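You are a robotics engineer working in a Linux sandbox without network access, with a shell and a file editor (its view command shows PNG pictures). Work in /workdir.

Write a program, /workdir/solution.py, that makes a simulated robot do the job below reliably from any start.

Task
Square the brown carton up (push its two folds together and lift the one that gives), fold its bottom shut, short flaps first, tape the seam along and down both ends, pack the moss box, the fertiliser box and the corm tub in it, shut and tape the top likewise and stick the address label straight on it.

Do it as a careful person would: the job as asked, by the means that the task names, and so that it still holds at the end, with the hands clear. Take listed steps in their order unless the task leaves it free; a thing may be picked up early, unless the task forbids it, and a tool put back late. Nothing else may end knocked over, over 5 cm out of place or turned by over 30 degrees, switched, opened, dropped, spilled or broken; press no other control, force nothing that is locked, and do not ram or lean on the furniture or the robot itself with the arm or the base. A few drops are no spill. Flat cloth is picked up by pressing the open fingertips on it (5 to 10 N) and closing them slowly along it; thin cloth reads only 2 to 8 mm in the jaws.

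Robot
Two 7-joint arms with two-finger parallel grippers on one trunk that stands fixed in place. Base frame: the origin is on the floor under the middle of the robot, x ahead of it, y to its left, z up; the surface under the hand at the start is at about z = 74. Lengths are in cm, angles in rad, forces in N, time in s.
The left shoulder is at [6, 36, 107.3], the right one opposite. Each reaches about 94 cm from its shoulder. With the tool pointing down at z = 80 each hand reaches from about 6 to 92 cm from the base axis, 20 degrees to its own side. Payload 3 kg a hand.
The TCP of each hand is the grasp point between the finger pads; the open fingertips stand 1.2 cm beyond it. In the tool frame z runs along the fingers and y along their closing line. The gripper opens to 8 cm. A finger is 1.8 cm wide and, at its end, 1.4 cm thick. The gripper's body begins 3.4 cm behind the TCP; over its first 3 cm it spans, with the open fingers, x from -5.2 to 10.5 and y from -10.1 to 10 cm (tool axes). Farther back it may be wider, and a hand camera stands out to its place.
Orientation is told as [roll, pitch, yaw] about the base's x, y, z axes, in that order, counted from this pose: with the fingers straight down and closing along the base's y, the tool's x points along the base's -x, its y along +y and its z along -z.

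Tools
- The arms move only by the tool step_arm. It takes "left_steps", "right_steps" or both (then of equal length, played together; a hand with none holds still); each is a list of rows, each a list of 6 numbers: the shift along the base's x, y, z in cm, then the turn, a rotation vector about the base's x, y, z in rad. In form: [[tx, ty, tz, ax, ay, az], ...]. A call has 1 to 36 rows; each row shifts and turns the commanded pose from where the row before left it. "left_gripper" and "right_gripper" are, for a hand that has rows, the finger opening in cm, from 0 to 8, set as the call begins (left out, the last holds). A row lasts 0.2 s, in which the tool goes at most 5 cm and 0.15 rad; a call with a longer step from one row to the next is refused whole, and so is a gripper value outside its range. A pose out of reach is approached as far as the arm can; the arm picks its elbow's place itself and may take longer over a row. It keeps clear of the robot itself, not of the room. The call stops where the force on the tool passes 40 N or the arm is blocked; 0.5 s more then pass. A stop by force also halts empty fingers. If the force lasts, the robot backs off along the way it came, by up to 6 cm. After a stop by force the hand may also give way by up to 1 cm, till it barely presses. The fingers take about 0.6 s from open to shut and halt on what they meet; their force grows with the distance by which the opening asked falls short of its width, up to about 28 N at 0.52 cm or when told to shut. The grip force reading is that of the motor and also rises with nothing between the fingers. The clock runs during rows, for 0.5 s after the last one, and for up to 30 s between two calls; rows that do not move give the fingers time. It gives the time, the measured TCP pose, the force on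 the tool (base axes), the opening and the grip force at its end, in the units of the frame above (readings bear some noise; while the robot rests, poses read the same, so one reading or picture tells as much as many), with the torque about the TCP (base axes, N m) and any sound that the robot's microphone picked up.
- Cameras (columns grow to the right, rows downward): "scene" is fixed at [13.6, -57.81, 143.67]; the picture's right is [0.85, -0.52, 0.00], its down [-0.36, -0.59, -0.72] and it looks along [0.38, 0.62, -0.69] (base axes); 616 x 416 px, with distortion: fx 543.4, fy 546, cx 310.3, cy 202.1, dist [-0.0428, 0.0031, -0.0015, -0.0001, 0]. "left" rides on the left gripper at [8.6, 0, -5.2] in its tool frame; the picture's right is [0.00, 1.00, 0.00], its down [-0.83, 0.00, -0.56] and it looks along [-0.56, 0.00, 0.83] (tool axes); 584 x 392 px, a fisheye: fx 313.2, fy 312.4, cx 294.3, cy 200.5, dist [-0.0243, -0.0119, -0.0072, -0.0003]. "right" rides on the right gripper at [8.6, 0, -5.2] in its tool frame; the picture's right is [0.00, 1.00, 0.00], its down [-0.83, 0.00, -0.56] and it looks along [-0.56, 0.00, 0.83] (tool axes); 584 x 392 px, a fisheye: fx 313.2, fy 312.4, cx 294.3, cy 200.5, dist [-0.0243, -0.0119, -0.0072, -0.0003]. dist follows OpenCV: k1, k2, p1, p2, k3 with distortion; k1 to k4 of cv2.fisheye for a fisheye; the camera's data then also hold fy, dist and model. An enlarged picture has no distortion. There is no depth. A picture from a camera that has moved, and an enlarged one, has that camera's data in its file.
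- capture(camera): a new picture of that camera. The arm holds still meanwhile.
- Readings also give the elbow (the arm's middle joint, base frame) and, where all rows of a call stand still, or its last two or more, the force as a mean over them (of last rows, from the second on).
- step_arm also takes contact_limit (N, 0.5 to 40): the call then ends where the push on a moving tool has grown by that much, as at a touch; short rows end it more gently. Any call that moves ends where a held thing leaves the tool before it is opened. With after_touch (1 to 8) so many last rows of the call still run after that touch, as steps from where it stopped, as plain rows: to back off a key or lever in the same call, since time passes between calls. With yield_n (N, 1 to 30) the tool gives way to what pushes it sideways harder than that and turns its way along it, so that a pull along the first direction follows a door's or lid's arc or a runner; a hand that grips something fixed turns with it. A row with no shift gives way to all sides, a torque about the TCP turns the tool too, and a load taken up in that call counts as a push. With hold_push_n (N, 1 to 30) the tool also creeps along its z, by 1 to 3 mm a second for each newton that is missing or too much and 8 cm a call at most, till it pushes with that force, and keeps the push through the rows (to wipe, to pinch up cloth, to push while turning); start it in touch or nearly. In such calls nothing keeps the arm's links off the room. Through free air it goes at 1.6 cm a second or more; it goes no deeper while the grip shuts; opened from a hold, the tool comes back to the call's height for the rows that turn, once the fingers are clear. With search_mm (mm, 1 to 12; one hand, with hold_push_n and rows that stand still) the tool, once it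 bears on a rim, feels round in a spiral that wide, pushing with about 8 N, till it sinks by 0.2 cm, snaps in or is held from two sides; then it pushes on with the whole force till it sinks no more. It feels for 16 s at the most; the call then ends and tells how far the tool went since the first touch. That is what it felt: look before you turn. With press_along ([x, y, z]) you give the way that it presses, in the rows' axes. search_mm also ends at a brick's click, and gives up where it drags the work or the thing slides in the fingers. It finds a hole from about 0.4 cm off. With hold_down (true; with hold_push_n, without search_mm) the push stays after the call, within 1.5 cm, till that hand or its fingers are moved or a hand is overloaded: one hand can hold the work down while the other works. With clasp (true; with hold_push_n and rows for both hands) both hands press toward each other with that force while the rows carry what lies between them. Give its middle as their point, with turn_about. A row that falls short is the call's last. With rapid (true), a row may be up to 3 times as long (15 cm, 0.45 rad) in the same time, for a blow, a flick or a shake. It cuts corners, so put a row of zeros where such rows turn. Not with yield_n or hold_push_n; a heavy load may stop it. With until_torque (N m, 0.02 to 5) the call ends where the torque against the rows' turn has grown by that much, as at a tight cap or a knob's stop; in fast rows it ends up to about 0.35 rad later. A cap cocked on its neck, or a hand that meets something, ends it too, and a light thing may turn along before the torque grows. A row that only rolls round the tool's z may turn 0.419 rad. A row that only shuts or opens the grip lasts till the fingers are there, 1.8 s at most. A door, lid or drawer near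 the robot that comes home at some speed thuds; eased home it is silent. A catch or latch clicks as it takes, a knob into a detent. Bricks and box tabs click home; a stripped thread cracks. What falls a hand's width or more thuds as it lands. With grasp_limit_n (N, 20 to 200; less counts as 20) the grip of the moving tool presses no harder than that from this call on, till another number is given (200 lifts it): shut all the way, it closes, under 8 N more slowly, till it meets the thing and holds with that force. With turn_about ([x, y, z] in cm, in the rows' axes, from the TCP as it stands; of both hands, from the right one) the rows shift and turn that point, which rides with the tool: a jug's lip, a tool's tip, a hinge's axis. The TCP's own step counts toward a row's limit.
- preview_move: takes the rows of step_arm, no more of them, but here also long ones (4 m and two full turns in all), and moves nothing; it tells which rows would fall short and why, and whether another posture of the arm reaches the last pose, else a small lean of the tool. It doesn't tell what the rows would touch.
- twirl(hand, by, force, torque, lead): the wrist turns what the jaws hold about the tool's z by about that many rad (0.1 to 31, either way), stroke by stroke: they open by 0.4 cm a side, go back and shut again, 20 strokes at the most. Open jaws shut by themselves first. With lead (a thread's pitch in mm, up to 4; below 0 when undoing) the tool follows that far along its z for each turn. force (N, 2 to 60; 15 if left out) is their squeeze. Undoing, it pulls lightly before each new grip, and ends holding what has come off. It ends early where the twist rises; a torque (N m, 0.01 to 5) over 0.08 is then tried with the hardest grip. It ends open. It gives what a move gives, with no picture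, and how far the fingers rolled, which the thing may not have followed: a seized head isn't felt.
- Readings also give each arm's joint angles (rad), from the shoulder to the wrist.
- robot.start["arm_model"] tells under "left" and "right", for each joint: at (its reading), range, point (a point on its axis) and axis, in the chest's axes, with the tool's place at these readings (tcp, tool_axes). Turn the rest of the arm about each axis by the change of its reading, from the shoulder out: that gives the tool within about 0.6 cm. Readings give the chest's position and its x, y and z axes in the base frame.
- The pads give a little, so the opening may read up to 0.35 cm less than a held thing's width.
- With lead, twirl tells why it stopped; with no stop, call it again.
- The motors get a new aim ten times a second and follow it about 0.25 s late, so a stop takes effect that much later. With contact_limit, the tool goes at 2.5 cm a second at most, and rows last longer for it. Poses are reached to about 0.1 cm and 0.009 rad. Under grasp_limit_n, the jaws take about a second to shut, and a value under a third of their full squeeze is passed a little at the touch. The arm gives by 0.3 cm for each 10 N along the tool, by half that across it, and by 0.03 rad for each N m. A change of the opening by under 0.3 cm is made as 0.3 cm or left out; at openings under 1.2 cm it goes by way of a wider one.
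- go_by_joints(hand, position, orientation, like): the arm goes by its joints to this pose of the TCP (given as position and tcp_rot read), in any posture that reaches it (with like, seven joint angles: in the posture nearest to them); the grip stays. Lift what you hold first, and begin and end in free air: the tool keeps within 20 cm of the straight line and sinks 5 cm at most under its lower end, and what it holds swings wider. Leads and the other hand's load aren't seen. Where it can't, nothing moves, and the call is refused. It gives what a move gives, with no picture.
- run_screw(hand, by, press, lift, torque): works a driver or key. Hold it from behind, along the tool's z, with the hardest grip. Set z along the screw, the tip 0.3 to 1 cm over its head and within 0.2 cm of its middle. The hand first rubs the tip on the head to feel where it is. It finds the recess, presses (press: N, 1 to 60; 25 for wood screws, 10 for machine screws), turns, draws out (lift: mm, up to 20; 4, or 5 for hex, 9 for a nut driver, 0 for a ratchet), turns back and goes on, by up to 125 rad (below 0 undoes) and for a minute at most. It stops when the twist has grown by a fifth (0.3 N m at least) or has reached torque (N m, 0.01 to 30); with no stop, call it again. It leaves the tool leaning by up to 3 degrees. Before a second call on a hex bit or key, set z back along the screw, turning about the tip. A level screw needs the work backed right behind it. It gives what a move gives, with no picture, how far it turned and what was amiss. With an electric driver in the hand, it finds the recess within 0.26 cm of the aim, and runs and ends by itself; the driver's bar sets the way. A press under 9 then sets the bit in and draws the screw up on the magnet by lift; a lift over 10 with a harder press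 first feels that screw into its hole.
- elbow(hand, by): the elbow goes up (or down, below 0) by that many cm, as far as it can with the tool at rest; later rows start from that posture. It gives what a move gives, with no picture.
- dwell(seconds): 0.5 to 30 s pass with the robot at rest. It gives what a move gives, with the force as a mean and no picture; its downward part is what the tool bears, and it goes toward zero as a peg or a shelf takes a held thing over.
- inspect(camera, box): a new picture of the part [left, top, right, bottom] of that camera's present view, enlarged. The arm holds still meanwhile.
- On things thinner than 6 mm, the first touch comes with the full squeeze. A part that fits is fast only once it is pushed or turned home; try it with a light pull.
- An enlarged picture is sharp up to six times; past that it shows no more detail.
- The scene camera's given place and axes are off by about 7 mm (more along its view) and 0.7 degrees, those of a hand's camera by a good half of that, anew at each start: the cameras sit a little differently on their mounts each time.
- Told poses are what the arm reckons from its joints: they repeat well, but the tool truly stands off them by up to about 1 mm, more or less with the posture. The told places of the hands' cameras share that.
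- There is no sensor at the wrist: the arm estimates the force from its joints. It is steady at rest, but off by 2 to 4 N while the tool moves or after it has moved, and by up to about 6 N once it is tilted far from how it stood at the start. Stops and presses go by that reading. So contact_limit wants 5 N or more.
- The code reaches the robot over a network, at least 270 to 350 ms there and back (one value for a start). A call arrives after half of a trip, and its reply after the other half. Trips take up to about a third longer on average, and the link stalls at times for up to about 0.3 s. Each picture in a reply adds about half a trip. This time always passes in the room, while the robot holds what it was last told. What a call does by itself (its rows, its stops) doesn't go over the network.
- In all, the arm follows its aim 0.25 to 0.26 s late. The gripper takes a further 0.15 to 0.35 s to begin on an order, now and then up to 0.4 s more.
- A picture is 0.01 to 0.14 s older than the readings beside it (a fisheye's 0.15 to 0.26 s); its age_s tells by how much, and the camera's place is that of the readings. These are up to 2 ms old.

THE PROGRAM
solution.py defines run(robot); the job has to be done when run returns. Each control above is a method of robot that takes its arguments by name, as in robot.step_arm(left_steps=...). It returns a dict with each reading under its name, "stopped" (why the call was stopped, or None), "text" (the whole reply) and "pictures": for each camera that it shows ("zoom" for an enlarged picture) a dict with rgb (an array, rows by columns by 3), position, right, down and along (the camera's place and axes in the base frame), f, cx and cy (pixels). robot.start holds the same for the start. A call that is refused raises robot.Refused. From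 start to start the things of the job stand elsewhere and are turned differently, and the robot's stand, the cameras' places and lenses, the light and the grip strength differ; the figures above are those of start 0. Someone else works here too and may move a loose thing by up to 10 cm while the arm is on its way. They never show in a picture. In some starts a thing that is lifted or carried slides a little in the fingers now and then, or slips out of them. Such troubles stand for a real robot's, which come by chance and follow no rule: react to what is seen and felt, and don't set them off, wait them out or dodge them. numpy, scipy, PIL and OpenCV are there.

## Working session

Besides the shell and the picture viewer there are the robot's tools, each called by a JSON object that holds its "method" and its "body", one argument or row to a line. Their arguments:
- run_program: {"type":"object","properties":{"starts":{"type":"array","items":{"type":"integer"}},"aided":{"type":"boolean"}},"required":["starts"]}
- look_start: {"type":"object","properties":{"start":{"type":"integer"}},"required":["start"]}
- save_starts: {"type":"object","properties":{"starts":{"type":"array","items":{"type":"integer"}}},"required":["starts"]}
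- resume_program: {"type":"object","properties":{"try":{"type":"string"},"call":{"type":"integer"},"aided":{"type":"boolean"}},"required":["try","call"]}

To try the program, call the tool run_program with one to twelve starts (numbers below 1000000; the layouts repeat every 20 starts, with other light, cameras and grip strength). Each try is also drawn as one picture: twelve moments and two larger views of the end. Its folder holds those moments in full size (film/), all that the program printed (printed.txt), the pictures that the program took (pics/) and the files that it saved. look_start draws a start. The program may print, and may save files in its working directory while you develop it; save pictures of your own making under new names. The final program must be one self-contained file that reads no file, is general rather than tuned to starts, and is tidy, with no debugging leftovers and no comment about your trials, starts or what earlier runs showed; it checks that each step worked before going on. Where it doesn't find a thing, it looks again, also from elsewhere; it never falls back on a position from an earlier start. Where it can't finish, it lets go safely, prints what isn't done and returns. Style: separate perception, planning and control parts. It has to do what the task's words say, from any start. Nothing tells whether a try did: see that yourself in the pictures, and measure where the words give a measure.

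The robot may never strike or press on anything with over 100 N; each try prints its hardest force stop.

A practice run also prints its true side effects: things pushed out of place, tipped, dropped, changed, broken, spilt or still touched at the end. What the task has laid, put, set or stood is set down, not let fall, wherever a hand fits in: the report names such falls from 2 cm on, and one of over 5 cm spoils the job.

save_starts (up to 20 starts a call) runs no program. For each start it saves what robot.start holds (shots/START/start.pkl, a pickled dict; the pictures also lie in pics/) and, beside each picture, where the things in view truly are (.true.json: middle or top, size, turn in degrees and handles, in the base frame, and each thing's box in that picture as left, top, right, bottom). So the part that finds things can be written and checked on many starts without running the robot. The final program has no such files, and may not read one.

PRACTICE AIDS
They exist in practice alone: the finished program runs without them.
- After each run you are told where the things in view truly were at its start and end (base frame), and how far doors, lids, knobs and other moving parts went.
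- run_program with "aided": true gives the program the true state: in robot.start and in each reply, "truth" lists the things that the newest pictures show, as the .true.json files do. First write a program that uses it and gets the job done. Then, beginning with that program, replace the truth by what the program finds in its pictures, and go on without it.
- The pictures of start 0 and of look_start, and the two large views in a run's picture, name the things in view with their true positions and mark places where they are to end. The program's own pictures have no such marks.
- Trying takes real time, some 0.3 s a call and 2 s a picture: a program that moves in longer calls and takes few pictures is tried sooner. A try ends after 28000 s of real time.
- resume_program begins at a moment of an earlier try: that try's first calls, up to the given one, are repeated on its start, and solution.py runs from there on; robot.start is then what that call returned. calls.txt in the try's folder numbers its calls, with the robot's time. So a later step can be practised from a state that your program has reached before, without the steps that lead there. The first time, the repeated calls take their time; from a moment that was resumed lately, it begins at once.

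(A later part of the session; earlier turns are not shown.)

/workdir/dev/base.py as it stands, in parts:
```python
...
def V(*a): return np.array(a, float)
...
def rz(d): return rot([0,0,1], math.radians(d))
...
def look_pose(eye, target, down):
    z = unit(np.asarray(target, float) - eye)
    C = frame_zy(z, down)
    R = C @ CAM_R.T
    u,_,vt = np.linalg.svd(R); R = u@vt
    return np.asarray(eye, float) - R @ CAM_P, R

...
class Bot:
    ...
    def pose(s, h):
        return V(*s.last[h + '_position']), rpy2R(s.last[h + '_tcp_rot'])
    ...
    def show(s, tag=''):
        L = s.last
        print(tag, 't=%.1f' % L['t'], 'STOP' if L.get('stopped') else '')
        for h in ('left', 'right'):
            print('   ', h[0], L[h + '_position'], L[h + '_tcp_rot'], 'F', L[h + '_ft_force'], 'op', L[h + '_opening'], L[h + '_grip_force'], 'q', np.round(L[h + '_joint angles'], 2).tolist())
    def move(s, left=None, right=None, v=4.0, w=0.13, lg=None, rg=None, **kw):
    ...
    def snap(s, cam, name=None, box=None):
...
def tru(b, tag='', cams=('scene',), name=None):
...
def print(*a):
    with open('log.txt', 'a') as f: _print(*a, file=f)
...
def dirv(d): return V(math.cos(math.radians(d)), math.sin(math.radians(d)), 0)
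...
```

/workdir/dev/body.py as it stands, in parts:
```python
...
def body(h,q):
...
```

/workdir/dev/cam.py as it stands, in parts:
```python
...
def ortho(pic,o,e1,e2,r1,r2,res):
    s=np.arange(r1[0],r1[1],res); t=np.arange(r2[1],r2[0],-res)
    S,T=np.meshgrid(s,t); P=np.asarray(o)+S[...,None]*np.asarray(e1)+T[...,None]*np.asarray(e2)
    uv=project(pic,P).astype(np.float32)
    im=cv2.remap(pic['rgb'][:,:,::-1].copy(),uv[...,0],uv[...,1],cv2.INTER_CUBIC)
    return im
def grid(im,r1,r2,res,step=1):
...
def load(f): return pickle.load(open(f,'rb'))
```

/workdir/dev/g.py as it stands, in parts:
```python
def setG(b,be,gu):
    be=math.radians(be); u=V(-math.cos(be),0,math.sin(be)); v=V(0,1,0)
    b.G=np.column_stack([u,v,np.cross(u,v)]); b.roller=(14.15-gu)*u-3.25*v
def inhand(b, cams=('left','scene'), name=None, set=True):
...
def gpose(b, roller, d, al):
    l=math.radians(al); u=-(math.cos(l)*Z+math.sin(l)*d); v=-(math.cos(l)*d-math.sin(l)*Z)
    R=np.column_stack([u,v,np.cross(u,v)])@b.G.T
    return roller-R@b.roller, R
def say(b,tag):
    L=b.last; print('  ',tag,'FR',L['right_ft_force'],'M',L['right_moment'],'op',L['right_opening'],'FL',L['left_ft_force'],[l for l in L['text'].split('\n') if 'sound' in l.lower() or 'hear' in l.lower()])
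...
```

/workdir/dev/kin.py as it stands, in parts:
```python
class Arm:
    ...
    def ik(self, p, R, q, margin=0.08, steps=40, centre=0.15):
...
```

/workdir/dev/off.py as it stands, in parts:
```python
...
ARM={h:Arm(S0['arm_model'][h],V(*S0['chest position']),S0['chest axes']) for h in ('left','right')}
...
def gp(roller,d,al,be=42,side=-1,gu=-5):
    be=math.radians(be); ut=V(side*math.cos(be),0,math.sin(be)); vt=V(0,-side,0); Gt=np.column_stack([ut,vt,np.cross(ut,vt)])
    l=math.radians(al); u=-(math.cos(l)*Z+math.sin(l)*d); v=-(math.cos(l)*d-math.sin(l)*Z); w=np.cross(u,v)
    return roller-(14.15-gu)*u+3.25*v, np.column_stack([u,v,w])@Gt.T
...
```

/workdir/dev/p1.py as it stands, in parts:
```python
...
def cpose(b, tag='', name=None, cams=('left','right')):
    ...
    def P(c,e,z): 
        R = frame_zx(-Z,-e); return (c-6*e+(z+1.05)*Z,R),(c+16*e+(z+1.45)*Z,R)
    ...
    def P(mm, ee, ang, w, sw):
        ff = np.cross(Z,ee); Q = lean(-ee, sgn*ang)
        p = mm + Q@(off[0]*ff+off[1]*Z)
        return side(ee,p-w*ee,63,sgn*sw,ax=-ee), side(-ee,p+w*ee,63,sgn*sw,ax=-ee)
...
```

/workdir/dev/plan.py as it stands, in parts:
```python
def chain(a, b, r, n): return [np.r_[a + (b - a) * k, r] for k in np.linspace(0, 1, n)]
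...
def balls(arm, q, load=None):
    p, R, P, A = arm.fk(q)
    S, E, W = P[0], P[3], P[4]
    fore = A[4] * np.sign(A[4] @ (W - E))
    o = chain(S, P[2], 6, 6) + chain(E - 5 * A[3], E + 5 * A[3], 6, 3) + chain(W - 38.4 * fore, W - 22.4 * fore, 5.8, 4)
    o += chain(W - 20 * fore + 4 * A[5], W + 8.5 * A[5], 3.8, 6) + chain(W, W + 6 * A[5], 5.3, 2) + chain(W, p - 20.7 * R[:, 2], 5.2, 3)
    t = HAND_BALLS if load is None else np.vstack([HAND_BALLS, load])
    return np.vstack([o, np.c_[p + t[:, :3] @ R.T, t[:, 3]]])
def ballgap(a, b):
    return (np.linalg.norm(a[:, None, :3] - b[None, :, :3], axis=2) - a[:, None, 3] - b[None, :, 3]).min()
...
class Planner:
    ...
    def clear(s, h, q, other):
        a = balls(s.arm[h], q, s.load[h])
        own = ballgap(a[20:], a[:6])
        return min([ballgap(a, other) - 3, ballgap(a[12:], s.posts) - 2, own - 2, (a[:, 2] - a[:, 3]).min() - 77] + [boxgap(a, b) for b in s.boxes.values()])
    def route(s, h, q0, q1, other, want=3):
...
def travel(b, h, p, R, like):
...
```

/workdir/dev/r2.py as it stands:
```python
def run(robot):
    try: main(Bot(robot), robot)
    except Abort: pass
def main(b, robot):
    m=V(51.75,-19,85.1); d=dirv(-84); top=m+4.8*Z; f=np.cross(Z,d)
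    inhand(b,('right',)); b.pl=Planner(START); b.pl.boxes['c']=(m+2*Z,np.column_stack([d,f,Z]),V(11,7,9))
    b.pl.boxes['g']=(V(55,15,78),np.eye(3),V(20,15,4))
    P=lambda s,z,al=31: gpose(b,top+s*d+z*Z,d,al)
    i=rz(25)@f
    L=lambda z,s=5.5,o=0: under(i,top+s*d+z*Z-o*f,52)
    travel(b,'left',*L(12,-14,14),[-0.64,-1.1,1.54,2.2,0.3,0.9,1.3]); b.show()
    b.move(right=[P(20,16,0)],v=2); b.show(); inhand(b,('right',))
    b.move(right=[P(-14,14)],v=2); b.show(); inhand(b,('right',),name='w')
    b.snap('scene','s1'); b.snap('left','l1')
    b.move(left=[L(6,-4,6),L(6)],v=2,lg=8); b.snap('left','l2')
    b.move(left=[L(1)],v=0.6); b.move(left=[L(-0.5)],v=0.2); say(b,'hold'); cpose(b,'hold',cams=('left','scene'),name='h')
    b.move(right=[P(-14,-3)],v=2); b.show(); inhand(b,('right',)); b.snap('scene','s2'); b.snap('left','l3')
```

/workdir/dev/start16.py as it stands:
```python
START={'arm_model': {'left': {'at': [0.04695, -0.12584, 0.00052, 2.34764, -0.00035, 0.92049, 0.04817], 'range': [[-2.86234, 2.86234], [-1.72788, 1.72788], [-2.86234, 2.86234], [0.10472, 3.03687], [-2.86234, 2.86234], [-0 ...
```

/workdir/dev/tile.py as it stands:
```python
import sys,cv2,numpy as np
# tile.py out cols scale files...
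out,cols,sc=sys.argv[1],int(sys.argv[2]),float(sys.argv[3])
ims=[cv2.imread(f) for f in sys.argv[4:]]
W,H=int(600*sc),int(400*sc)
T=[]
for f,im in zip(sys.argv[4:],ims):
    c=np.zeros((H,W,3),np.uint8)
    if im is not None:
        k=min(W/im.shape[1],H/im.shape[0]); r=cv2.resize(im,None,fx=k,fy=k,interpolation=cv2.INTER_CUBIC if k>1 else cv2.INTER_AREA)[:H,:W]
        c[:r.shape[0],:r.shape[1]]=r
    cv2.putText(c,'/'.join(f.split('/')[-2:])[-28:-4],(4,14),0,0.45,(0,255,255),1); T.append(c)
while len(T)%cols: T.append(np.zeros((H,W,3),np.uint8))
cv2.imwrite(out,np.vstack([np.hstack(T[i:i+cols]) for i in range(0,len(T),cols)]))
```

View /tmp/a.png

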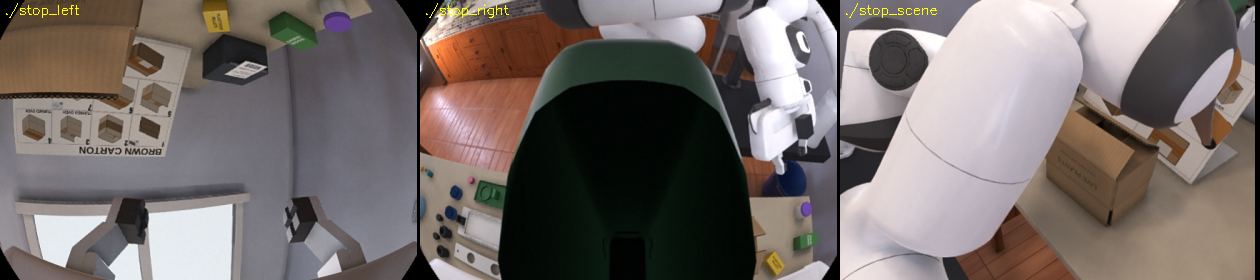

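```bash
cd $(/workdir/last) && ls film pics | head -30; cat calls.txt | tail -10; python3 /workdir/dev/tile.py /tmp/a.png 3 0.7 $(ls film/*.png | sed -n '1p;5p;12p')
```

```text
film:
00_191s.png
01_191s.png
02_202s.png
03_202s.png
04_202s.png
05_202s.png
06_206s.png
07_206s.png
08_206s.png
09_206s.png
10_207s.png
11_207s.png

pics:
120_right.json
120_right.png
121_right.json
121_right.png
128_scene.json
128_scene.png
129_left.json
129_left.png
130_right.json
130_right.png
88 190.9 s step_arm
89 191.2 s capture
90 191.9 s capture
91 195.0 s go_by_joints
92 200.7 s step_arm
93 201.7 s step_arm
94 205.2 s step_arm
95 205.6 s capture
96 206.2 s capture
97 206.7 s capture
```

View /tmp/a.png

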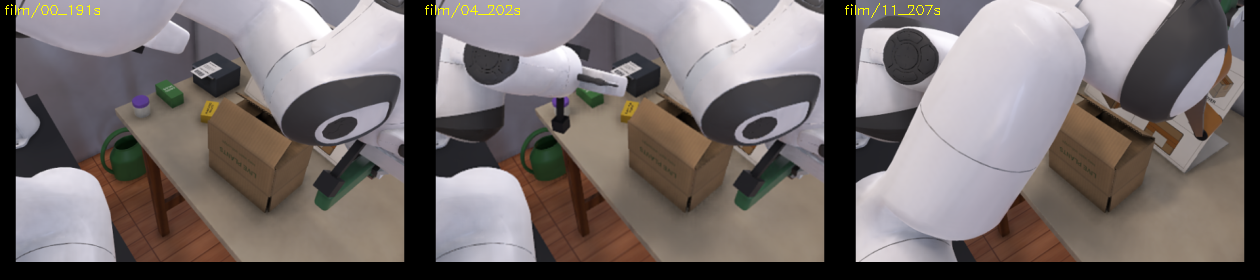

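```bash
cd /workdir && cat > /tmp/h4.py <<'E'
exec(open('/workdir/dev/body.py').read()); exec(open('/workdir/dev/plan.py').read())
def gunload(be=18.3,gu=-4.2):
    be=math.radians(be); u=V(-math.cos(be),0,math.sin(be)); v=V(0,1,0); w=np.cross(u,v)
    G=lambda a,b,c=0:(a-gu)*u+(b+1.8)*v+c*w
    return np.array(chain(G(-14.2,-1.8),G(-3,-1.8),1.6,6)+chain(G(14.15,-5.05,-1.7),G(14.15,-5.05,1.7),1.3,3)+chain(G(-2,-2,-1.5),G(12,-3.5,-1.5),1.6,7)+[np.r_[G(3.2+3*math.cos(t),0.75+3*math.sin(t)),3.2] for t in np.arange(8)*math.pi/4])
a=ARM['right']; L=gunload()
def own(q):
    B=balls(a,q,L); return round(ballgap(B[-len(L):],B[:19]),1), round(ballgap(B[24:-len(L)],B[:17]),1)
print(own([-0.14, 0.61, 0.32, 0.89, -0.2, 2.78, -0.0]))
m=V(51.75,-19,85.1); d=dirv(-84); top=m+4.8*Z
q=[-0.1, 0.6, 0.5, 1.5, 0.4, 2.2, 0.1]
for s,z,al in [(-14,-3,31),(-14,4,31),(-14,10,31),(-14,14,31),(0,10,31),(0,1.2,0),(0,1.2,20),(10,1.2,30),(12,-3,70),(20,8,31),(20,8,60),(20,16,0)]:
    q,ok=a.ik(*gp(top+s*d+z*Z,d,al,18.3,-1,-4.2),q); print(s,z,al,ok,np.round(q,1),own(q))
E
python3 /tmp/h4.py | sed 's/np.float64//g'
```

```text
((0.6), (1.2))
-14 -3 31 True [-0.1  0.8  0.5  1.3  0.3  2.3  0.1] ((8.5), (6.1))
-14 4 31 True [-0.1  0.7  0.5  1.2  0.4  2.4  0.2] ((7.0), (4.6))
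-14 10 31 True [-0.1  0.7  0.6  1.1  0.5  2.5  0.3] ((5.4), (3.3))
-14 14 31 True [-0.1  0.7  0.6  1.   0.6  2.6  0.4] ((4.6), (2.6))
0 10 31 True [-0.3  0.7  0.6  1.1  0.3  2.6  0.1] ((3.2), (2.5))
0 1.2 0 True [-0.   0.7  0.5  1.2  0.2  2.5  0.5] ((6.2), (3.8))
0 1.2 20 True [-0.2  0.7  0.5  1.3  0.2  2.4  0.1] ((6.2), (4.1))
10 1.2 30 True [-0.4  0.7  0.5  1.2 -0.   2.5 -0.2] ((5.2), (5.3))
12 -3 70 True [-0.5  1.1  0.6  1.  -0.2  2.6 -0.9] ((8.9), (2.7))
20 8 31 True [-0.4  0.8  0.5  0.9 -0.3  2.8 -0.5] ((2.2), (2.5))
20 8 60 True [ 0.   1.3 -1.   0.5 -0.   2.9 -2. ] ((-1.8), (2.5))
20 16 0 True [ 0.6  1.1 -1.4  0.8 -0.1  2.9 -1.3] ((4.3), (-0.1))
```

```bash
cd /workdir && python3 - <<'E'
s=open('dev/plan.py').read()
s=s.replace("own = ballgap(a[20:], a[:6])","own = min(ballgap(a[24:], a[:9]), ballgap(a[24:31], a[9:17]) + 1, ballgap(a[34:], a[9:19]) + 1)").replace("own - 2,","own - 1,")
s+='''
def gunload(be=18.3,gu=-4.2):
    be=math.radians(be); u=V(-math.cos(be),0,math.sin(be)); v=V(0,1,0); w=np.cross(u,v)
    G=lambda a,b,c=0:(a-gu)*u+(b+1.8)*v+c*w
    return np.array(chain(G(-14.2,-1.8),G(-3,-1.8),1.6,6)+chain(G(14.15,-5.05,-1.7),G(14.15,-5.05,1.7),1.3,3)+chain(G(-2,-2,-1.5),G(12,-3.5,-1.5),1.6,7)+[np.r_[G(3.2+3*math.cos(t),0.75+3*math.sin(t)),3.2] for t in np.arange(8)*math.pi/4])
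'''
open('dev/plan.py','w').write(s)
s=open('dev/r2.py').read()
a=s.index("    b.move(right=[P(20,16,0)]"); c=s.index("    b.snap('scene','s1')")
s=s[:a]+'''    b.pl.load['right']=gunload(); b.pl.boxes['l']=(V(88,-20,87),np.eye(3),V(8,60,13))
    travel(b,'right',*P(-14,7),[-0.1,0.7,0.5,1.2,0.4,2.4,0.2]); b.show(); inhand(b,('right',),name='w')
'''+s[c:]
open('dev/r2.py','w').write(s)
E
./mkr
```

```text
(no output)
```

{"method": "resume_program", "body": {
  "try": "035_start16",
  "call": 89,
  "aided": true
}}

```text
start 16: the program ran to its end; ended at 225 s after 21 calls; force stops 0; side effects: carton back bottom is still touched; carton front bottom is still touched; cp gun is still touched; picture: runs/036_start16/film.png
truly, at the start (base frame, cm): brown carton middle [46.3, -8.7, 74.2], turned -107.0 degrees; moss box middle [50.7, 20.8, 76.0], turned -178.0 degrees; brown carton inside top [42.5, -7.5, 80.8], turned -107.0 degrees; fertiliser box middle [50.4, 8.2, 75.5], turned 41.0 degrees; corm tub middle [40.1, 19.6, 76.6], turned 119.0 degrees; address label middle [63.3, 18.0, 81.5], turned -85.0 degrees; brown carton back top flap middle [50.1, -23.4, 75.0], turned to 0.0 degrees (shut 90.0, open 0.0); brown carton right top flap middle [48.7, -26.6, 74.4], turned to -0.0 degrees (shut 90.0, open 0.0); brown carton back wall middle [42.6, -21.1, 75.0], turned to 178.0 degrees (shut 90.0, open 0.0); label feeder middle [67.2, 18.3, 77.7], turned -85.0 degrees; brown carton front top flap middle [53.9, -11.0, 74.2], turned to 0.0 degrees (shut 90.0, open 0.0); brown carton right wall middle [41.5, -24.5, 74.4], turned to 2.0 degrees (shut 90.0, open 0.0); brown carton left top flap middle [54.5, -7.5, 74.8], turned to 0.0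 degrees (shut 90.0, open 0.0); green tape gun middle [51.8, -42.9, 76.9], turned 2.0 degrees; brown carton left wall middle [47.3, -5.3, 74.8], turned to 2.0 degrees (shut 90.0, open 0.0); brown carton back bottom flap middle [35.0, -18.8, 75.0], turned to 0.0 degrees (shut 90.0, open 0.0)
truly, at the end (base frame, cm): brown carton middle [43.7, -19.8, 85.1], turned -83.0 degrees; moss box middle [50.7, 20.8, 76.0], turned -178.0 degrees; brown carton inside top [50.3, -19.0, 89.1], turned -83.0 degrees; fertiliser box middle [56.1, 6.1, 75.5], turned 39.0 degrees; corm tub middle [40.1, 19.6, 76.6], turned 119.0 degrees; brown carton right bottom flap middle [51.2, -25.9, 89.3], turned to 90.0 degrees (shut 90.0, open 0.0); brown carton back bottom flap middle [53.7, -18.8, 89.7], turned to 89.5 degrees (shut 90.0, open 0.0); green tape gun middle [50.5, -8.1, 101.5], turned 98.0 degrees; brown carton front bottom flap middle [47.0, -19.4, 89.7], turned to 90.4 degrees (shut 90.0, open 0.0); brown carton right wall middle [51.6, -29.2, 85.1], turned to 89.1 degrees (shut 90.0, open 0.0); brown carton back wall middle [57.0, -18.3, 85.1], turned to 90.9 degrees (shut 90.0, open 0.0); brown carton left bottom flap middle [49.4, -12.3, 89.3], turned to 90.0 degrees (shut 90.0, open 0.0); brown carton right top flap middle [51.6, -29.2, 77.6], turned to -0.0 degrees (shut 90.0, open 0.0); brown carton back top flap middle [56.9, -18.3, 77.3], turned to 0.7 degrees (shut 90.0, open 0.0); brown carton front top flap middle [43.9, -19.8, 77.3], turned to 3.7 degrees (shut 90.0, open 0.0); carton leaflet middle [80.7, -12.3, 87.3], turned -92.0 degrees
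truly, parts that move: brown carton back top flap turns from 90 (shut) to 0 (open) degrees: 0 at the start, 0 to 0.7 on the way, 0.7 at the end; brown carton right top flap turns from 90 (shut) to 0 (open) degrees: -0 at the start, -0 to -0 on the way, -0 at the end; brown carton back wall turns from 90 (shut) to 0 (open) degrees: 178 at the start, 90.9 to 178 on the way, 90.9 at the end; brown carton front top flap turns from 90 (shut) to 0 (open) degrees: 0 at the start, -0.1 to 4.5 on the way, 3.7 at the end; brown carton right wall turns from 90 (shut) to 0 (open) degrees: 2 at the start, 2 to 89.1 on the way, 89.1 at the end; brown carton left top flap turns from 90 (shut) to 0 (open) degrees: 0 at the start, 0 to 0 on the way, 0 at the end; brown carton left wall turns from 90 (shut) to 0 (open) degrees: 2 at the start, 2 to 89 on the way, 89 at the end; brown carton back bottom flap turns from 90 (shut) to 0 (open) degrees: 0 at the start, 0 to 89.5 on the way, 89.5 at the end
```

```bash
cd /workdir && ./lg; rm -f /tmp/a.png; ./pv 3 0.7 s1 l2 s2 l3 h stop; tail -2 $(./last)/calls.txt
```

```text
   beta 18.4 len 4.19 vy 1.74 2.0 1 []
   refused -> rows
   travel left 2 2 dq 0.21 [-0.5, -1.2, 1.5, 2.2, 0.3, 1.0, 1.3]
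 t=201.7 
    l [36.08, -6.73, 103.29] [-0.003, -0.914, 0.537] F [-0.4, -1.2, -0.1] op 7.03 0.1 q [-0.52, -1.01, 1.56, 2.24, 0.12, 0.92, 1.5]
    r [47.68, -44.89, 104.81] [0.002, -0.297, 0.035] F [1.1, 1.0, -4.7] op 2.21 23.0 q [-0.34, -0.48, 0.12, 2.7, 0.22, 0.64, -0.42]
   travel right 3 2 dq 0.02 [-0.1, 0.7, 0.5, 1.2, 0.5, 2.4, 0.2]
 t=208.3 
    l [36.06, -6.71, 103.3] [-0.003, -0.914, 0.537] F [0.5, -1.7, -0.1] op 7.03 0.0 q [-0.51, -1.01, 1.56, 2.24, 0.12, 0.92, 1.5]
    r [50.94, -11.64, 114.26] [1.094, 0.955, 1.109] F [1.5, -1.4, -3.1] op 2.21 22.9 q [-0.07, 0.72, 0.55, 1.17, 0.45, 2.44, 0.26]
   beta 17.7 len 4.11 vy 1.69 96.0 90 []
   hold FR [1.1, -2.9, -3.9] M [-0.42, 0.19, -0.2] op 2.21 FL [0.4, -2.1, 11.4] []
## hold C[43.7, -19.8, 85.1] y-83.0 t90 BBF=89.4 BW=90.9 FBF=90.3 FTF=3.7 LBF=90 RBF=90 RW=89.1  FL [0.4, -2.1, 11.4] FR [1.1, -2.9, -3.9]
   m [ 50.35 -19.05  85.1 ] e [ 0.13 -0.99  0.  ] t [-0. -0. -1.]
 t=222.8 
    l [52.02, -24.78, 91.27] [-0.011, -0.916, 0.541] F [0.4, -2.0, 11.1] op 8.0 0.1 q [-1.4, -1.35, 1.97, 1.19, 0.24, 1.1, 1.57]
    r [50.93, -11.57, 104.21] [1.116, 0.962, 1.133] F [2.0, -2.7, -1.1] op 2.21 23.2 q [-0.05, 0.79, 0.52, 1.29, 0.34, 2.29, 0.12]
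   beta 18.2 len 4.12 vy 1.61 98.0 91 []
108 223.7 s capture
109 224.3 s capture
```

View /tmp/a.png

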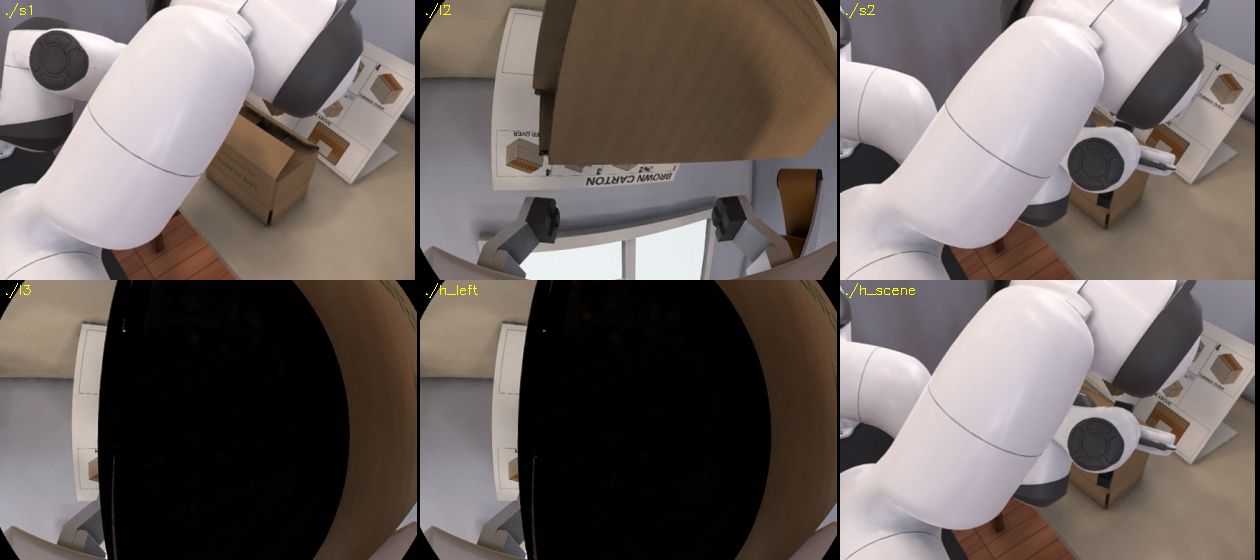

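```bash
cd /workdir && cat > dev/r2.py <<'E'
def run(robot):
    try: main(Bot(robot), robot)
    except Abort: pass
def main(b, robot):
    m=V(50.33,-19.05,85.1); d=dirv(-83); top=m+4.8*Z; f=np.cross(Z,d)
    inhand(b,('right',))
    P=lambda s,z,al=31: gpose(b,top+s*d+z*Z,d,al)
    i=rz(25)@f
    def defl():
        p,R=b.pose('right'); c=b.cmd['right']; e=p+R@b.roller-(c[0]+c[1]@b.roller); print('      arm defl %.2f %.2f'%(e@d,e[2]))
    b.move(right=[P(-12.5,-3.2)],v=1); say(b,'air'); defl()
    for pen in (0,0.3,0.6,0.9,1.2,1.5):
        b.move(right=[P(-11.58+pen,-3.2),P(-11.58+pen,-2.8)],v=0.3); say(b,'pen%g'%pen); defl(); inhand(b,('right',),set=False)
        if 'heard: rip' in b.last['text']: break
        b.move(right=[P(-11.58+pen,-3.2)],v=0.4); say(b,'   back')
        if 'heard: rip' in b.last['text']: break
    for z in (-2,-1,0):
        b.move(right=[P(-11.58+pen,z)],v=0.3); say(b,'up'); defl()
    cpose(b,'c',cams=('right','scene'))
E
./mkr
```

```text
(no output)
```

{"method": "resume_program", "body": {
  "try": "036_start16",
  "call": 109,
  "aided": true
}}

```text
start 16: the program ran to its end; ended at 252 s after 25 calls; force stops 0; side effects: carton back bottom is still touched; carton front bottom is still touched; cp gun is still touched; picture: runs/037_start16/film.png
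truly, at the start (base frame, cm): brown carton middle [46.3, -8.7, 74.2], turned -107.0 degrees; moss box middle [50.7, 20.8, 76.0], turned -178.0 degrees; brown carton inside top [42.5, -7.5, 80.8], turned -107.0 degrees; fertiliser box middle [50.4, 8.2, 75.5], turned 41.0 degrees; corm tub middle [40.1, 19.6, 76.6], turned 119.0 degrees; address label middle [63.3, 18.0, 81.5], turned -85.0 degrees; brown carton back top flap middle [50.1, -23.4, 75.0], turned to 0.0 degrees (shut 90.0, open 0.0); brown carton right top flap middle [48.7, -26.6, 74.4], turned to -0.0 degrees (shut 90.0, open 0.0); brown carton back wall middle [42.6, -21.1, 75.0], turned to 178.0 degrees (shut 90.0, open 0.0); label feeder middle [67.2, 18.3, 77.7], turned -85.0 degrees; brown carton front top flap middle [53.9, -11.0, 74.2], turned to 0.0 degrees (shut 90.0, open 0.0); brown carton right wall middle [41.5, -24.5, 74.4], turned to 2.0 degrees (shut 90.0, open 0.0); brown carton left top flap middle [54.5, -7.5, 74.8], turned to 0.0 degrees (shut 90.0, open 0.0); green tape gun middle [51.8, -42.9, 76.9], turned 2.0 degrees; brown carton left wall middle [47.3, -5.3, 74.8], turned to 2.0 degrees (shut 90.0, open 0.0); brown carton back bottom flap middle [35.0, -18.8, 75.0], turned to 0.0 degrees (shut 90.0, open 0.0)
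truly, at the end (base frame, cm): brown carton middle [43.8, -21.8, 85.1], turned -80.0 degrees; moss box middle [50.7, 20.8, 76.0], turned -178.0 degrees; brown carton inside top [50.4, -20.7, 89.1], turned -80.0 degrees; fertiliser box middle [56.1, 6.1, 75.5], turned 39.0 degrees; corm tub middle [40.1, 19.6, 76.6], turned 119.0 degrees; brown carton right bottom flap middle [51.4, -27.1, 89.3], turned to 90.0 degrees (shut 90.0, open 0.0); brown carton back bottom flap middle [53.6, -19.4, 89.7], turned to 90.2 degrees (shut 90.0, open 0.0); brown carton front bottom flap middle [47.1, -21.3, 89.7], turned to 90.4 degrees (shut 90.0, open 0.0); green tape gun middle [49.5, -12.0, 104.7], turned 97.0 degrees; brown carton right wall middle [52.1, -30.4, 85.1], turned to 92.8 degrees (shut 90.0, open 0.0); brown carton back wall middle [56.8, -18.9, 85.1], turned to 87.2 degrees (shut 90.0, open 0.0); brown carton left bottom flap middle [49.3, -13.6, 89.3], turned to 90.0 degrees (shut 90.0, open 0.0); brown carton right top flap middle [52.1, -30.4, 77.6], turned to -0.0 degrees (shut 90.0, open 0.0); brown carton back top flap middle [56.8, -18.9, 77.3], turned to 1.4 degrees (shut 90.0, open 0.0); brown carton front top flap middle [43.9, -21.8, 77.3], turned to 1.1 degrees (shut 90.0, open 0.0); carton leaflet middle [80.7, -12.3, 87.3], turned -92.0 degrees
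truly, parts that move: brown carton back top flap turns from 90 (shut) to 0 (open) degrees: 0 at the start, -0.1 to 1.5 on the way, 1.4 at the end; brown carton right top flap turns from 90 (shut) to 0 (open) degrees: -0 at the start, -0 to -0 on the way, -0 at the end; brown carton back wall turns from 90 (shut) to 0 (open) degrees: 178 at the start, 87.2 to 178 on the way, 87.2 at the end; brown carton front top flap turns from 90 (shut) to 0 (open) degrees: 0 at the start, -0.1 to 4.1 on the way, 1.1 at the end; brown carton right wall turns from 90 (shut) to 0 (open) degrees: 2 at the start, 2 to 92.8 on the way, 92.8 at the end; brown carton left top flap turns from 90 (shut) to 0 (open) degrees: 0 at the start, 0 to 0 on the way, 0 at the end; brown carton left wall turns from 90 (shut) to 0 (open) degrees: 2 at the start, 2 to 89.1 on the way, 89.1 at the end; brown carton back bottom flap turns from 90 (shut) to 0 (open) degrees: 0 at the start, 0 to 90.2 on the way, 90.2 at the end
```

```bash
cd /workdir && ./lg; tail -2 $(./last)/calls.txt
```

```text
   beta 18.2 len 4.16 vy 1.70 98.0 91 []
   air FR [1.8, -2.5, -1.7] M [-0.48, 0.05, -0.28] op 2.21 FL [-1.2, -3.3, 10.4] []
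      arm defl -0.04 0.07
   pen0 FR [1.2, -0.3, -2.2] M [-0.15, 0.19, -0.21] op 2.21 FL [-1.2, -3.2, 10.1] []
      arm defl -0.32 0.20
   beta 18.4 len 4.17 vy 1.69 97.0 90 []
      back FR [2.2, 0.3, 0.9] M [0.08, 0.19, -0.23] op 2.21 FL [-1.1, -3.3, 10.2] []
   pen0.3 FR [1.4, -1.3, -2.2] M [0.0, 0.13, -0.44] op 2.21 FL [-1.1, -3.3, 10.1] []
      arm defl -0.33 0.07
   beta 18.7 len 4.16 vy 1.72 97.0 90 []
      back FR [3.1, -0.5, 0.9] M [0.1, 0.1, -0.33] op 2.21 FL [-1.2, -3.2, 10.3] []
   pen0.6 FR [1.9, -1.3, -1.9] M [0.1, 0.38, -0.47] op 2.21 FL [-1.2, -3.3, 10.3] []
      arm defl -0.34 0.16
   beta 18.3 len 4.15 vy 1.73 97.0 90 []
      back FR [1.2, 0.0, 0.2] M [0.17, 0.32, -0.29] op 2.21 FL [-1.2, -3.2, 10.1] []
   pen0.9 FR [0.5, 0.2, -1.4] M [0.02, 0.04, -0.15] op 2.21 FL [-1.1, -3.3, 9.8] []
      arm defl -0.38 0.15
   beta 18.3 len 4.13 vy 1.71 97.0 90 []
      back FR [1.9, 1.5, -0.1] M [0.08, 0.26, 0.03] op 2.21 FL [-1.2, -3.3, 10.1] []
   pen1.2 FR [0.7, -0.4, -2.8] M [-0.01, 0.19, -0.44] op 2.21 FL [-1.2, -3.3, 10.0] []
      arm defl -0.34 0.12
   beta 17.6 len 4.09 vy 1.70 97.0 90 []
      back FR [0.4, -0.1, 0.0] M [0.27, 0.27, -0.41] op 2.21 FL [-1.2, -3.2, 10.2] []
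   pen1.5 FR [1.7, 1.1, -2.6] M [0.19, 0.3, -0.24] op 2.21 FL [-1.1, -3.2, 10.0] []
      arm defl -0.41 0.17
   beta 18.8 len 4.13 vy 1.70 97.0 90 []
      back FR [1.6, 0.1, 0.8] M [0.3, 0.25, -0.44] op 2.21 FL [-1.2, -3.3, 10.2] []
   up FR [0.9, 0.2, -3.9] M [0.29, 0.24, -0.05] op 2.21 FL [-1.2, -3.3, 9.9] []
      arm defl -0.41 0.06
   up FR [1.1, 1.6, -3.6] M [0.12, 0.3, 0.09] op 2.21 FL [-1.1, -3.2, 10.1] []
      arm defl -0.41 0.05
   up FR [0.8, -1.7, -3.7] M [-0.15, 0.32, -0.24] op 2.21 FL [-1.2, -3.3, 10.0] []
      arm defl -0.22 0.10
## c C[43.8, -21.8, 85.1] y-80.0 t90 BBF=90.2 BTF=1.4 BW=87.2 FBF=90.4 FTF=1.1 LBF=90 RBF=90 RW=92.8  FL [-1.2, -3.3, 10.0] FR [0.8, -1.7, -3.7]
   m [ 50.3  -20.35  85.1 ] e [ 0.17 -0.99  0.  ] t [-0. -0. -1.]
133 251.3 s capture
134 251.9 s capture
```

```bash
cd /workdir && ls runs/032_start16/pics | head; cat > /tmp/o1.py <<'E'
import json,glob,sys; sys.path.insert(0,'/workdir/dev')
from cam import *
import math
f=sorted(glob.glob('/workdir/runs/032_start16/pics/*_right.json'))[0]
pic=json.load(open(f)); pic['rgb']=cv2.imread(f[:-5]+'.png')[:,:,::-1]
print({k:v for k,v in pic.items() if k!='rgb'})
u=np.array([math.cos(math.radians(2)),math.sin(math.radians(2)),0]); v=np.cross([0,0,1],u)
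out=[]
for z in (74.4,79.3):
    im=ortho(pic,(51.8,-42.9,z),u,v,(-6,18),(-9,8),0.04); out.append(grid(cv2.convertScaleAbs(im,alpha=1.5),(-6,18),(-9,8),0.04,1))
cv2.imwrite('/tmp/a.png',np.hstack(out))
E
python3 /tmp/o1.py
```

```text
105_right.json
105_right.png
108_right.json
108_right.png
118_right.json
118_right.png
{'position': [70.48, -18.81, 104.23], 'right': [0.0995, -0.9951, -0.0023], 'down': [-0.5813, -0.0601, 0.8115], 'along': [-0.8076, -0.0794, -0.5843], 'f': 313.2, 'cx': 294.3, 'cy': 200.5, 'fy': 312.4, 'dist': [-0.0243, -0.0119, -0.0072, -0.0003], 'model': 'fisheye', 'age_s': 0.232}
```

View /tmp/a.png

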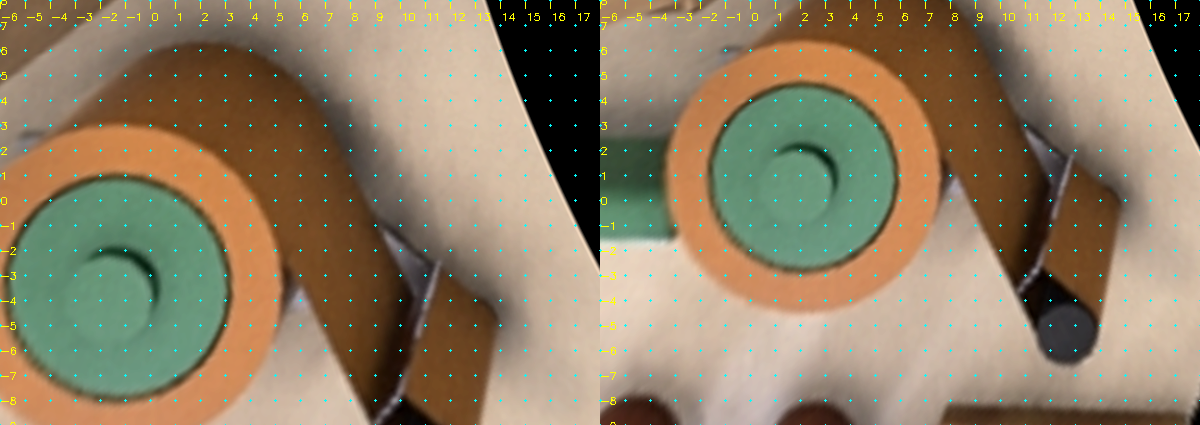

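```bash
cd /workdir && python3 - <<'E'
s=open('dev/r2.py').read()
s=s.replace("al=31: gpose","al=21: gpose").replace("    b.move(right=[P(-12.5,-3.2)],v=1)","    p,R=b.cmd['left']; b.move(left=(p-0.4*Z,R),v=0.2)\n    b.move(right=[P(-12.5,-3.2)],v=1)")
s=s.replace("(0,0.3,0.6,0.9,1.2,1.5)","(0,0.4,0.8,1.2)").replace("; inhand(b,('right',),set=False)","; tru(b,'',cams=('scene',))")
open('dev/r2.py','w').write(s)
E
./mkr
```

```text
(no output)
```

{"method": "resume_program", "body": {
  "try": "036_start16",
  "call": 109,
  "aided": true
}}

```text
start 16: the program ran to its end; ended at 248 s after 20 calls; force stops 0; side effects: carton back bottom is still touched; carton front bottom is still touched; cp gun is still touched; picture: runs/038_start16/film.png
truly, at the start (base frame, cm): brown carton middle [46.3, -8.7, 74.2], turned -107.0 degrees; moss box middle [50.7, 20.8, 76.0], turned -178.0 degrees; brown carton inside top [42.5, -7.5, 80.8], turned -107.0 degrees; fertiliser box middle [50.4, 8.2, 75.5], turned 41.0 degrees; corm tub middle [40.1, 19.6, 76.6], turned 119.0 degrees; address label middle [63.3, 18.0, 81.5], turned -85.0 degrees; brown carton back top flap middle [50.1, -23.4, 75.0], turned to 0.0 degrees (shut 90.0, open 0.0); brown carton right top flap middle [48.7, -26.6, 74.4], turned to -0.0 degrees (shut 90.0, open 0.0); brown carton back wall middle [42.6, -21.1, 75.0], turned to 178.0 degrees (shut 90.0, open 0.0); label feeder middle [67.2, 18.3, 77.7], turned -85.0 degrees; brown carton front top flap middle [53.9, -11.0, 74.2], turned to 0.0 degrees (shut 90.0, open 0.0); brown carton right wall middle [41.5, -24.5, 74.4], turned to 2.0 degrees (shut 90.0, open 0.0); brown carton left top flap middle [54.5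, -7.5, 74.8], turned to 0.0 degrees (shut 90.0, open 0.0); green tape gun middle [51.8, -42.9, 76.9], turned 2.0 degrees; brown carton left wall middle [47.3, -5.3, 74.8], turned to 2.0 degrees (shut 90.0, open 0.0); brown carton back bottom flap middle [35.0, -18.8, 75.0], turned to 0.0 degrees (shut 90.0, open 0.0)
truly, at the end (base frame, cm): brown carton middle [43.7, -20.1, 85.1], turned -82.0 degrees; moss box middle [50.7, 20.8, 76.0], turned -178.0 degrees; brown carton inside top [50.3, -19.1, 89.1], turned -82.0 degrees; fertiliser box middle [56.1, 6.1, 75.5], turned 39.0 degrees; corm tub middle [40.1, 19.6, 76.6], turned 119.0 degrees; brown carton right bottom flap middle [51.3, -26.0, 89.3], turned to 90.0 degrees (shut 90.0, open 0.0); brown carton back bottom flap middle [53.6, -18.8, 89.7], turned to 90.4 degrees (shut 90.0, open 0.0); green tape gun middle [49.1, -9.0, 105.1], turned 97.0 degrees; brown carton front bottom flap middle [46.9, -19.6, 89.7], turned to 90.4 degrees (shut 90.0, open 0.0); brown carton right wall middle [51.7, -29.3, 85.1], turned to 89.1 degrees (shut 90.0, open 0.0); brown carton back wall middle [56.9, -18.4, 85.1], turned to 90.9 degrees (shut 90.0, open 0.0); brown carton left bottom flap middle [49.3, -12.4, 89.3], turned to 90.0 degrees (shut 90.0, open 0.0); brown carton right top flap middle [51.7, -29.3, 77.6], turned to -0.0 degrees (shut 90.0, open 0.0); brown carton back top flap middle [56.9, -18.4, 77.3], turned to 1.0 degrees (shut 90.0, open 0.0); brown carton front top flap middle [43.8, -20.0, 77.3], turned to 3.2 degrees (shut 90.0, open 0.0); carton leaflet middle [80.7, -12.3, 87.3], turned -92.0 degrees
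truly, parts that move: brown carton back top flap turns from 90 (shut) to 0 (open) degrees: 0 at the start, 0 to 1 on the way, 1 at the end; brown carton right top flap turns from 90 (shut) to 0 (open) degrees: -0 at the start, -0 to -0 on the way, -0 at the end; brown carton back wall turns from 90 (shut) to 0 (open) degrees: 178 at the start, 90.9 to 178 on the way, 90.9 at the end; brown carton front top flap turns from 90 (shut) to 0 (open) degrees: 0 at the start, 0 to 4.1 on the way, 3.2 at the end; brown carton right wall turns from 90 (shut) to 0 (open) degrees: 2 at the start, 2 to 89.1 on the way, 89.1 at the end; brown carton left top flap turns from 90 (shut) to 0 (open) degrees: 0 at the start, 0 to 0 on the way, 0 at the end; brown carton left wall turns from 90 (shut) to 0 (open) degrees: 2 at the start, 2 to 2 on the way, 2 at the end; brown carton back bottom flap turns from 90 (shut) to 0 (open) degrees: 0 at the start, 0 to 90.4 on the way, 90.4 at the end
```

```bash
cd /workdir && ./lg; tail -2 $(./last)/calls.txt
```

```text
   beta 18.1 len 4.18 vy 1.69 98.0 91 []
   air FR [2.5, -4.6, -2.7] M [-0.29, 0.15, -0.42] op 2.21 FL [-1.1, -2.4, 18.1] []
      arm defl -0.01 0.00
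   pen0 FR [0.6, -2.6, -4.3] M [-0.5, 0.28, -0.22] op 2.21 FL [-1.3, -2.4, 17.9] []
      arm defl -0.05 -0.05
##  C[43.6, -19.9, 85.1] y-82.0 t90 BBF=90.4 BW=90.9 FBF=90.4 FTF=4 LBF=90 RBF=90 RW=89.1  FL [-1.3, -2.4, 17.9] FR [0.6, -2.6, -4.3]
      back FR [1.8, -2.8, -1.7] M [-0.28, 0.08, -0.32] op 2.21 FL [-1.3, -2.4, 18.0] []
   pen0.4 FR [-0.9, -1.0, -4.0] M [0.08, 0.16, -0.36] op 2.21 FL [-1.3, -2.3, 18.1] []
      arm defl -0.39 0.04
##  C[43.7, -19.9, 85.1] y-82.0 t90 BBF=90.4 BW=90.9 FBF=90.4 FTF=3.6 LBF=90 RBF=90 RW=89.1  FL [-1.3, -2.3, 18.1] FR [-0.9, -1.0, -4.0]
      back FR [1.6, -0.5, -0.2] M [0.33, 0.21, -0.46] op 2.21 FL [-1.4, -2.4, 18.0] []
   pen0.8 FR [-0.2, 0.7, -3.3] M [0.41, 0.23, -0.32] op 2.21 FL [-1.5, -2.6, 18.1] []
      arm defl -0.64 0.08
##  C[43.7, -20.0, 85.1] y-82.0 t90 BBF=90.4 BTF=1 BW=90.9 FBF=90.4 FTF=3.3 LBF=90 RBF=90 RW=89.1  FL [-1.5, -2.6, 18.1] FR [-0.2, 0.7, -3.3]
      back FR [0.6, 2.2, 0.1] M [0.46, 0.08, -0.16] op 2.21 FL [-1.4, -2.7, 18.1] []
   pen1.2 FR [1.1, 2.0, -3.7] M [0.3, 0.42, -0.15] op 2.23 FL [-1.4, -2.8, 18.0] []
      arm defl -0.65 0.15
##  C[43.7, -20.0, 85.1] y-82.0 t90 BBF=90.4 BTF=1 BW=90.9 FBF=90.4 FTF=3.3 LBF=90 RBF=90 RW=89.1  FL [-1.4, -2.8, 18.0] FR [1.1, 2.0, -3.7]
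      back FR [1.6, 1.9, 2.1] M [0.51, 0.15, -0.35] op 2.23 FL [-1.4, -2.9, 17.8] []
   up FR [0.3, 1.1, -2.9] M [0.32, 0.34, -0.25] op 2.23 FL [-1.4, -2.8, 18.3] ['heard: rip']
      arm defl -0.59 0.15
   up FR [-0.1, 0.5, -3.4] M [0.37, 0.08, -0.28] op 2.23 FL [-1.3, -2.9, 17.9] []
      arm defl -0.59 0.11
   up FR [1.5, -0.4, -0.2] M [0.17, 0.12, -0.32] op 2.23 FL [-1.3, -2.9, 18.0] []
      arm defl -0.35 0.10
## c C[43.7, -20.1, 85.1] y-82.0 t90 BBF=90.4 BTF=1 BW=90.9 FBF=90.4 FTF=3.2 LBF=90 RBF=90 RW=89.1  FL [-1.3, -2.9, 18.0] FR [1.5, -0.4, -0.2]
   m [ 50.3  -19.25  85.1 ] e [ 0.14 -0.99  0.  ] t [-0. -0. -1.]
128 246.8 s capture
129 247.4 s capture
```

```bash
cd /workdir && cat > dev/r2.py <<'E'
def run(robot):
    try: main(Bot(robot), robot)
    except Abort: pass
def main(b, robot):
    m=V(50.3,-19.25,85.1); d=dirv(-82.5); top=m+4.8*Z; f=np.cross(Z,d)
    setG(b,18.2,-4.17)
    P=lambda s,z,al=21: gpose(b,top+s*d+z*Z,d,al)
    i=rz(25)@f
    for s,z in ((-10.7,0.5),(-10.5,0.95),(-9.8,0.95),(-8.5,0.9),(-7,0.9),(-5.5,0.9)):
        b.move(right=[P(s,z)],v=0.3); say(b,'s%g'%s)
    p,R=b.cmd['left']
    b.move(left=[(p+3*Z,R)],v=0.6); cpose(b,'c',cams=('left','scene')); say(b,'rel')
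    b.move(left=[(p+3*Z-6*f,R),(p+6*Z-14*f-14*d,R)],v=2); b.snap('left','l1'); b.show()
    b.pl=Planner(START); b.pl.boxes['c']=(m,np.column_stack([d,f,Z]),V(11,7,6)); b.pl.load['right']=gunload()
    travel(b,'left',*look_pose(top-26*d-9*f+8*Z,top-8*d,-Z),[0.3,0.4,0.3,2.2,1.6,0.7,0.7]); b.snap('left','l2');b.snap('left','l3',[190,100,390,300]); cpose(b,'c',cams=('left',))
E
./mkr
```

```text
(no output)
```

{"method": "resume_program", "body": {
  "try": "038_start16",
  "call": 129,
  "aided": true
}}

```text
start 16: the program ran to its end; ended at 273 s after 17 calls; force stops 0; side effects: cp gun is still touched; picture: runs/039_start16/film.png
truly, at the start (base frame, cm): brown carton middle [46.3, -8.7, 74.2], turned -107.0 degrees; moss box middle [50.7, 20.8, 76.0], turned -178.0 degrees; brown carton inside top [42.5, -7.5, 80.8], turned -107.0 degrees; fertiliser box middle [50.4, 8.2, 75.5], turned 41.0 degrees; corm tub middle [40.1, 19.6, 76.6], turned 119.0 degrees; address label middle [63.3, 18.0, 81.5], turned -85.0 degrees; brown carton back top flap middle [50.1, -23.4, 75.0], turned to 0.0 degrees (shut 90.0, open 0.0); brown carton right top flap middle [48.7, -26.6, 74.4], turned to -0.0 degrees (shut 90.0, open 0.0); brown carton back wall middle [42.6, -21.1, 75.0], turned to 178.0 degrees (shut 90.0, open 0.0); label feeder middle [67.2, 18.3, 77.7], turned -85.0 degrees; brown carton front top flap middle [53.9, -11.0, 74.2], turned to 0.0 degrees (shut 90.0, open 0.0); brown carton right wall middle [41.5, -24.5, 74.4], turned to 2.0 degrees (shut 90.0, open 0.0); brown carton left top flap middle [54.5, -7.5, 74.8], turned to 0.0 degrees (shut 90.0, open 0.0); green tape gun middle [51.8, -42.9, 76.9], turned 2.0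 degrees; brown carton left wall middle [47.3, -5.3, 74.8], turned to 2.0 degrees (shut 90.0, open 0.0); brown carton back bottom flap middle [35.0, -18.8, 75.0], turned to 0.0 degrees (shut 90.0, open 0.0)
truly, at the end (base frame, cm): brown carton middle [43.7, -20.1, 85.1], turned -82.0 degrees; moss box middle [50.7, 20.8, 76.0], turned -178.0 degrees; brown carton inside top [50.3, -19.1, 89.1], turned -82.0 degrees; fertiliser box middle [56.1, 6.1, 75.5], turned 39.0 degrees; green tape gun middle [49.7, -14.3, 106.0], turned 96.0 degrees; brown carton left wall middle [48.9, -9.1, 85.1], turned to 89.1 degrees (shut 90.0, open 0.0); brown carton left bottom flap middle [49.3, -12.4, 89.3], turned to 90.0 degrees (shut 90.0, open 0.0); brown carton left top flap middle [48.9, -9.1, 77.6], turned to 0.0 degrees (shut 90.0, open 0.0); brown carton front bottom flap middle [46.9, -19.6, 89.7], turned to 90.4 degrees (shut 90.0, open 0.0); brown carton back bottom flap middle [53.6, -18.8, 89.7], turned to 90.4 degrees (shut 90.0, open 0.0); brown carton right bottom flap middle [51.3, -26.0, 89.3], turned to 90.0 degrees (shut 90.0, open 0.0); brown carton front top flap middle [43.8, -20.0, 77.3], turned to 3.0 degrees (shut 90.0, open 0.0); brown carton back wall middle [56.9, -18.4, 85.1], turned to 90.9 degrees (shut 90.0, open 0.0); brown carton back top flap middle [56.9, -18.4, 77.3], turned to 1.0 degrees (shut 90.0, open 0.0); brown carton right wall middle [51.7, -29.3, 85.1], turned to 89.1 degrees (shut 90.0, open 0.0); brown carton right top flap middle [51.7, -29.3, 77.7], turned to -0.0 degrees (shut 90.0, open 0.0)
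truly, parts that move: brown carton back top flap turns from 90 (shut) to 0 (open) degrees: 0 at the start, 0 to 1 on the way, 1 at the end; brown carton right top flap turns from 90 (shut) to 0 (open) degrees: -0 at the start, -0 to -0 on the way, -0 at the end; brown carton back wall turns from 90 (shut) to 0 (open) degrees: 178 at the start, 90.9 to 178 on the way, 90.9 at the end; brown carton front top flap turns from 90 (shut) to 0 (open) degrees: 0 at the start, 0 to 4.1 on the way, 3 at the end; brown carton right wall turns from 90 (shut) to 0 (open) degrees: 2 at the start, 2 to 89.1 on the way, 89.1 at the end; brown carton left top flap turns from 90 (shut) to 0 (open) degrees: 0 at the start, 0 to 0 on the way, 0 at the end; brown carton left wall turns from 90 (shut) to 0 (open) degrees: 2 at the start, 2 to 89.1 on the way, 89.1 at the end; brown carton back bottom flap turns from 90 (shut) to 0 (open) degrees: 0 at the start, 0 to 90.4 on the way, 90.4 at the end
```

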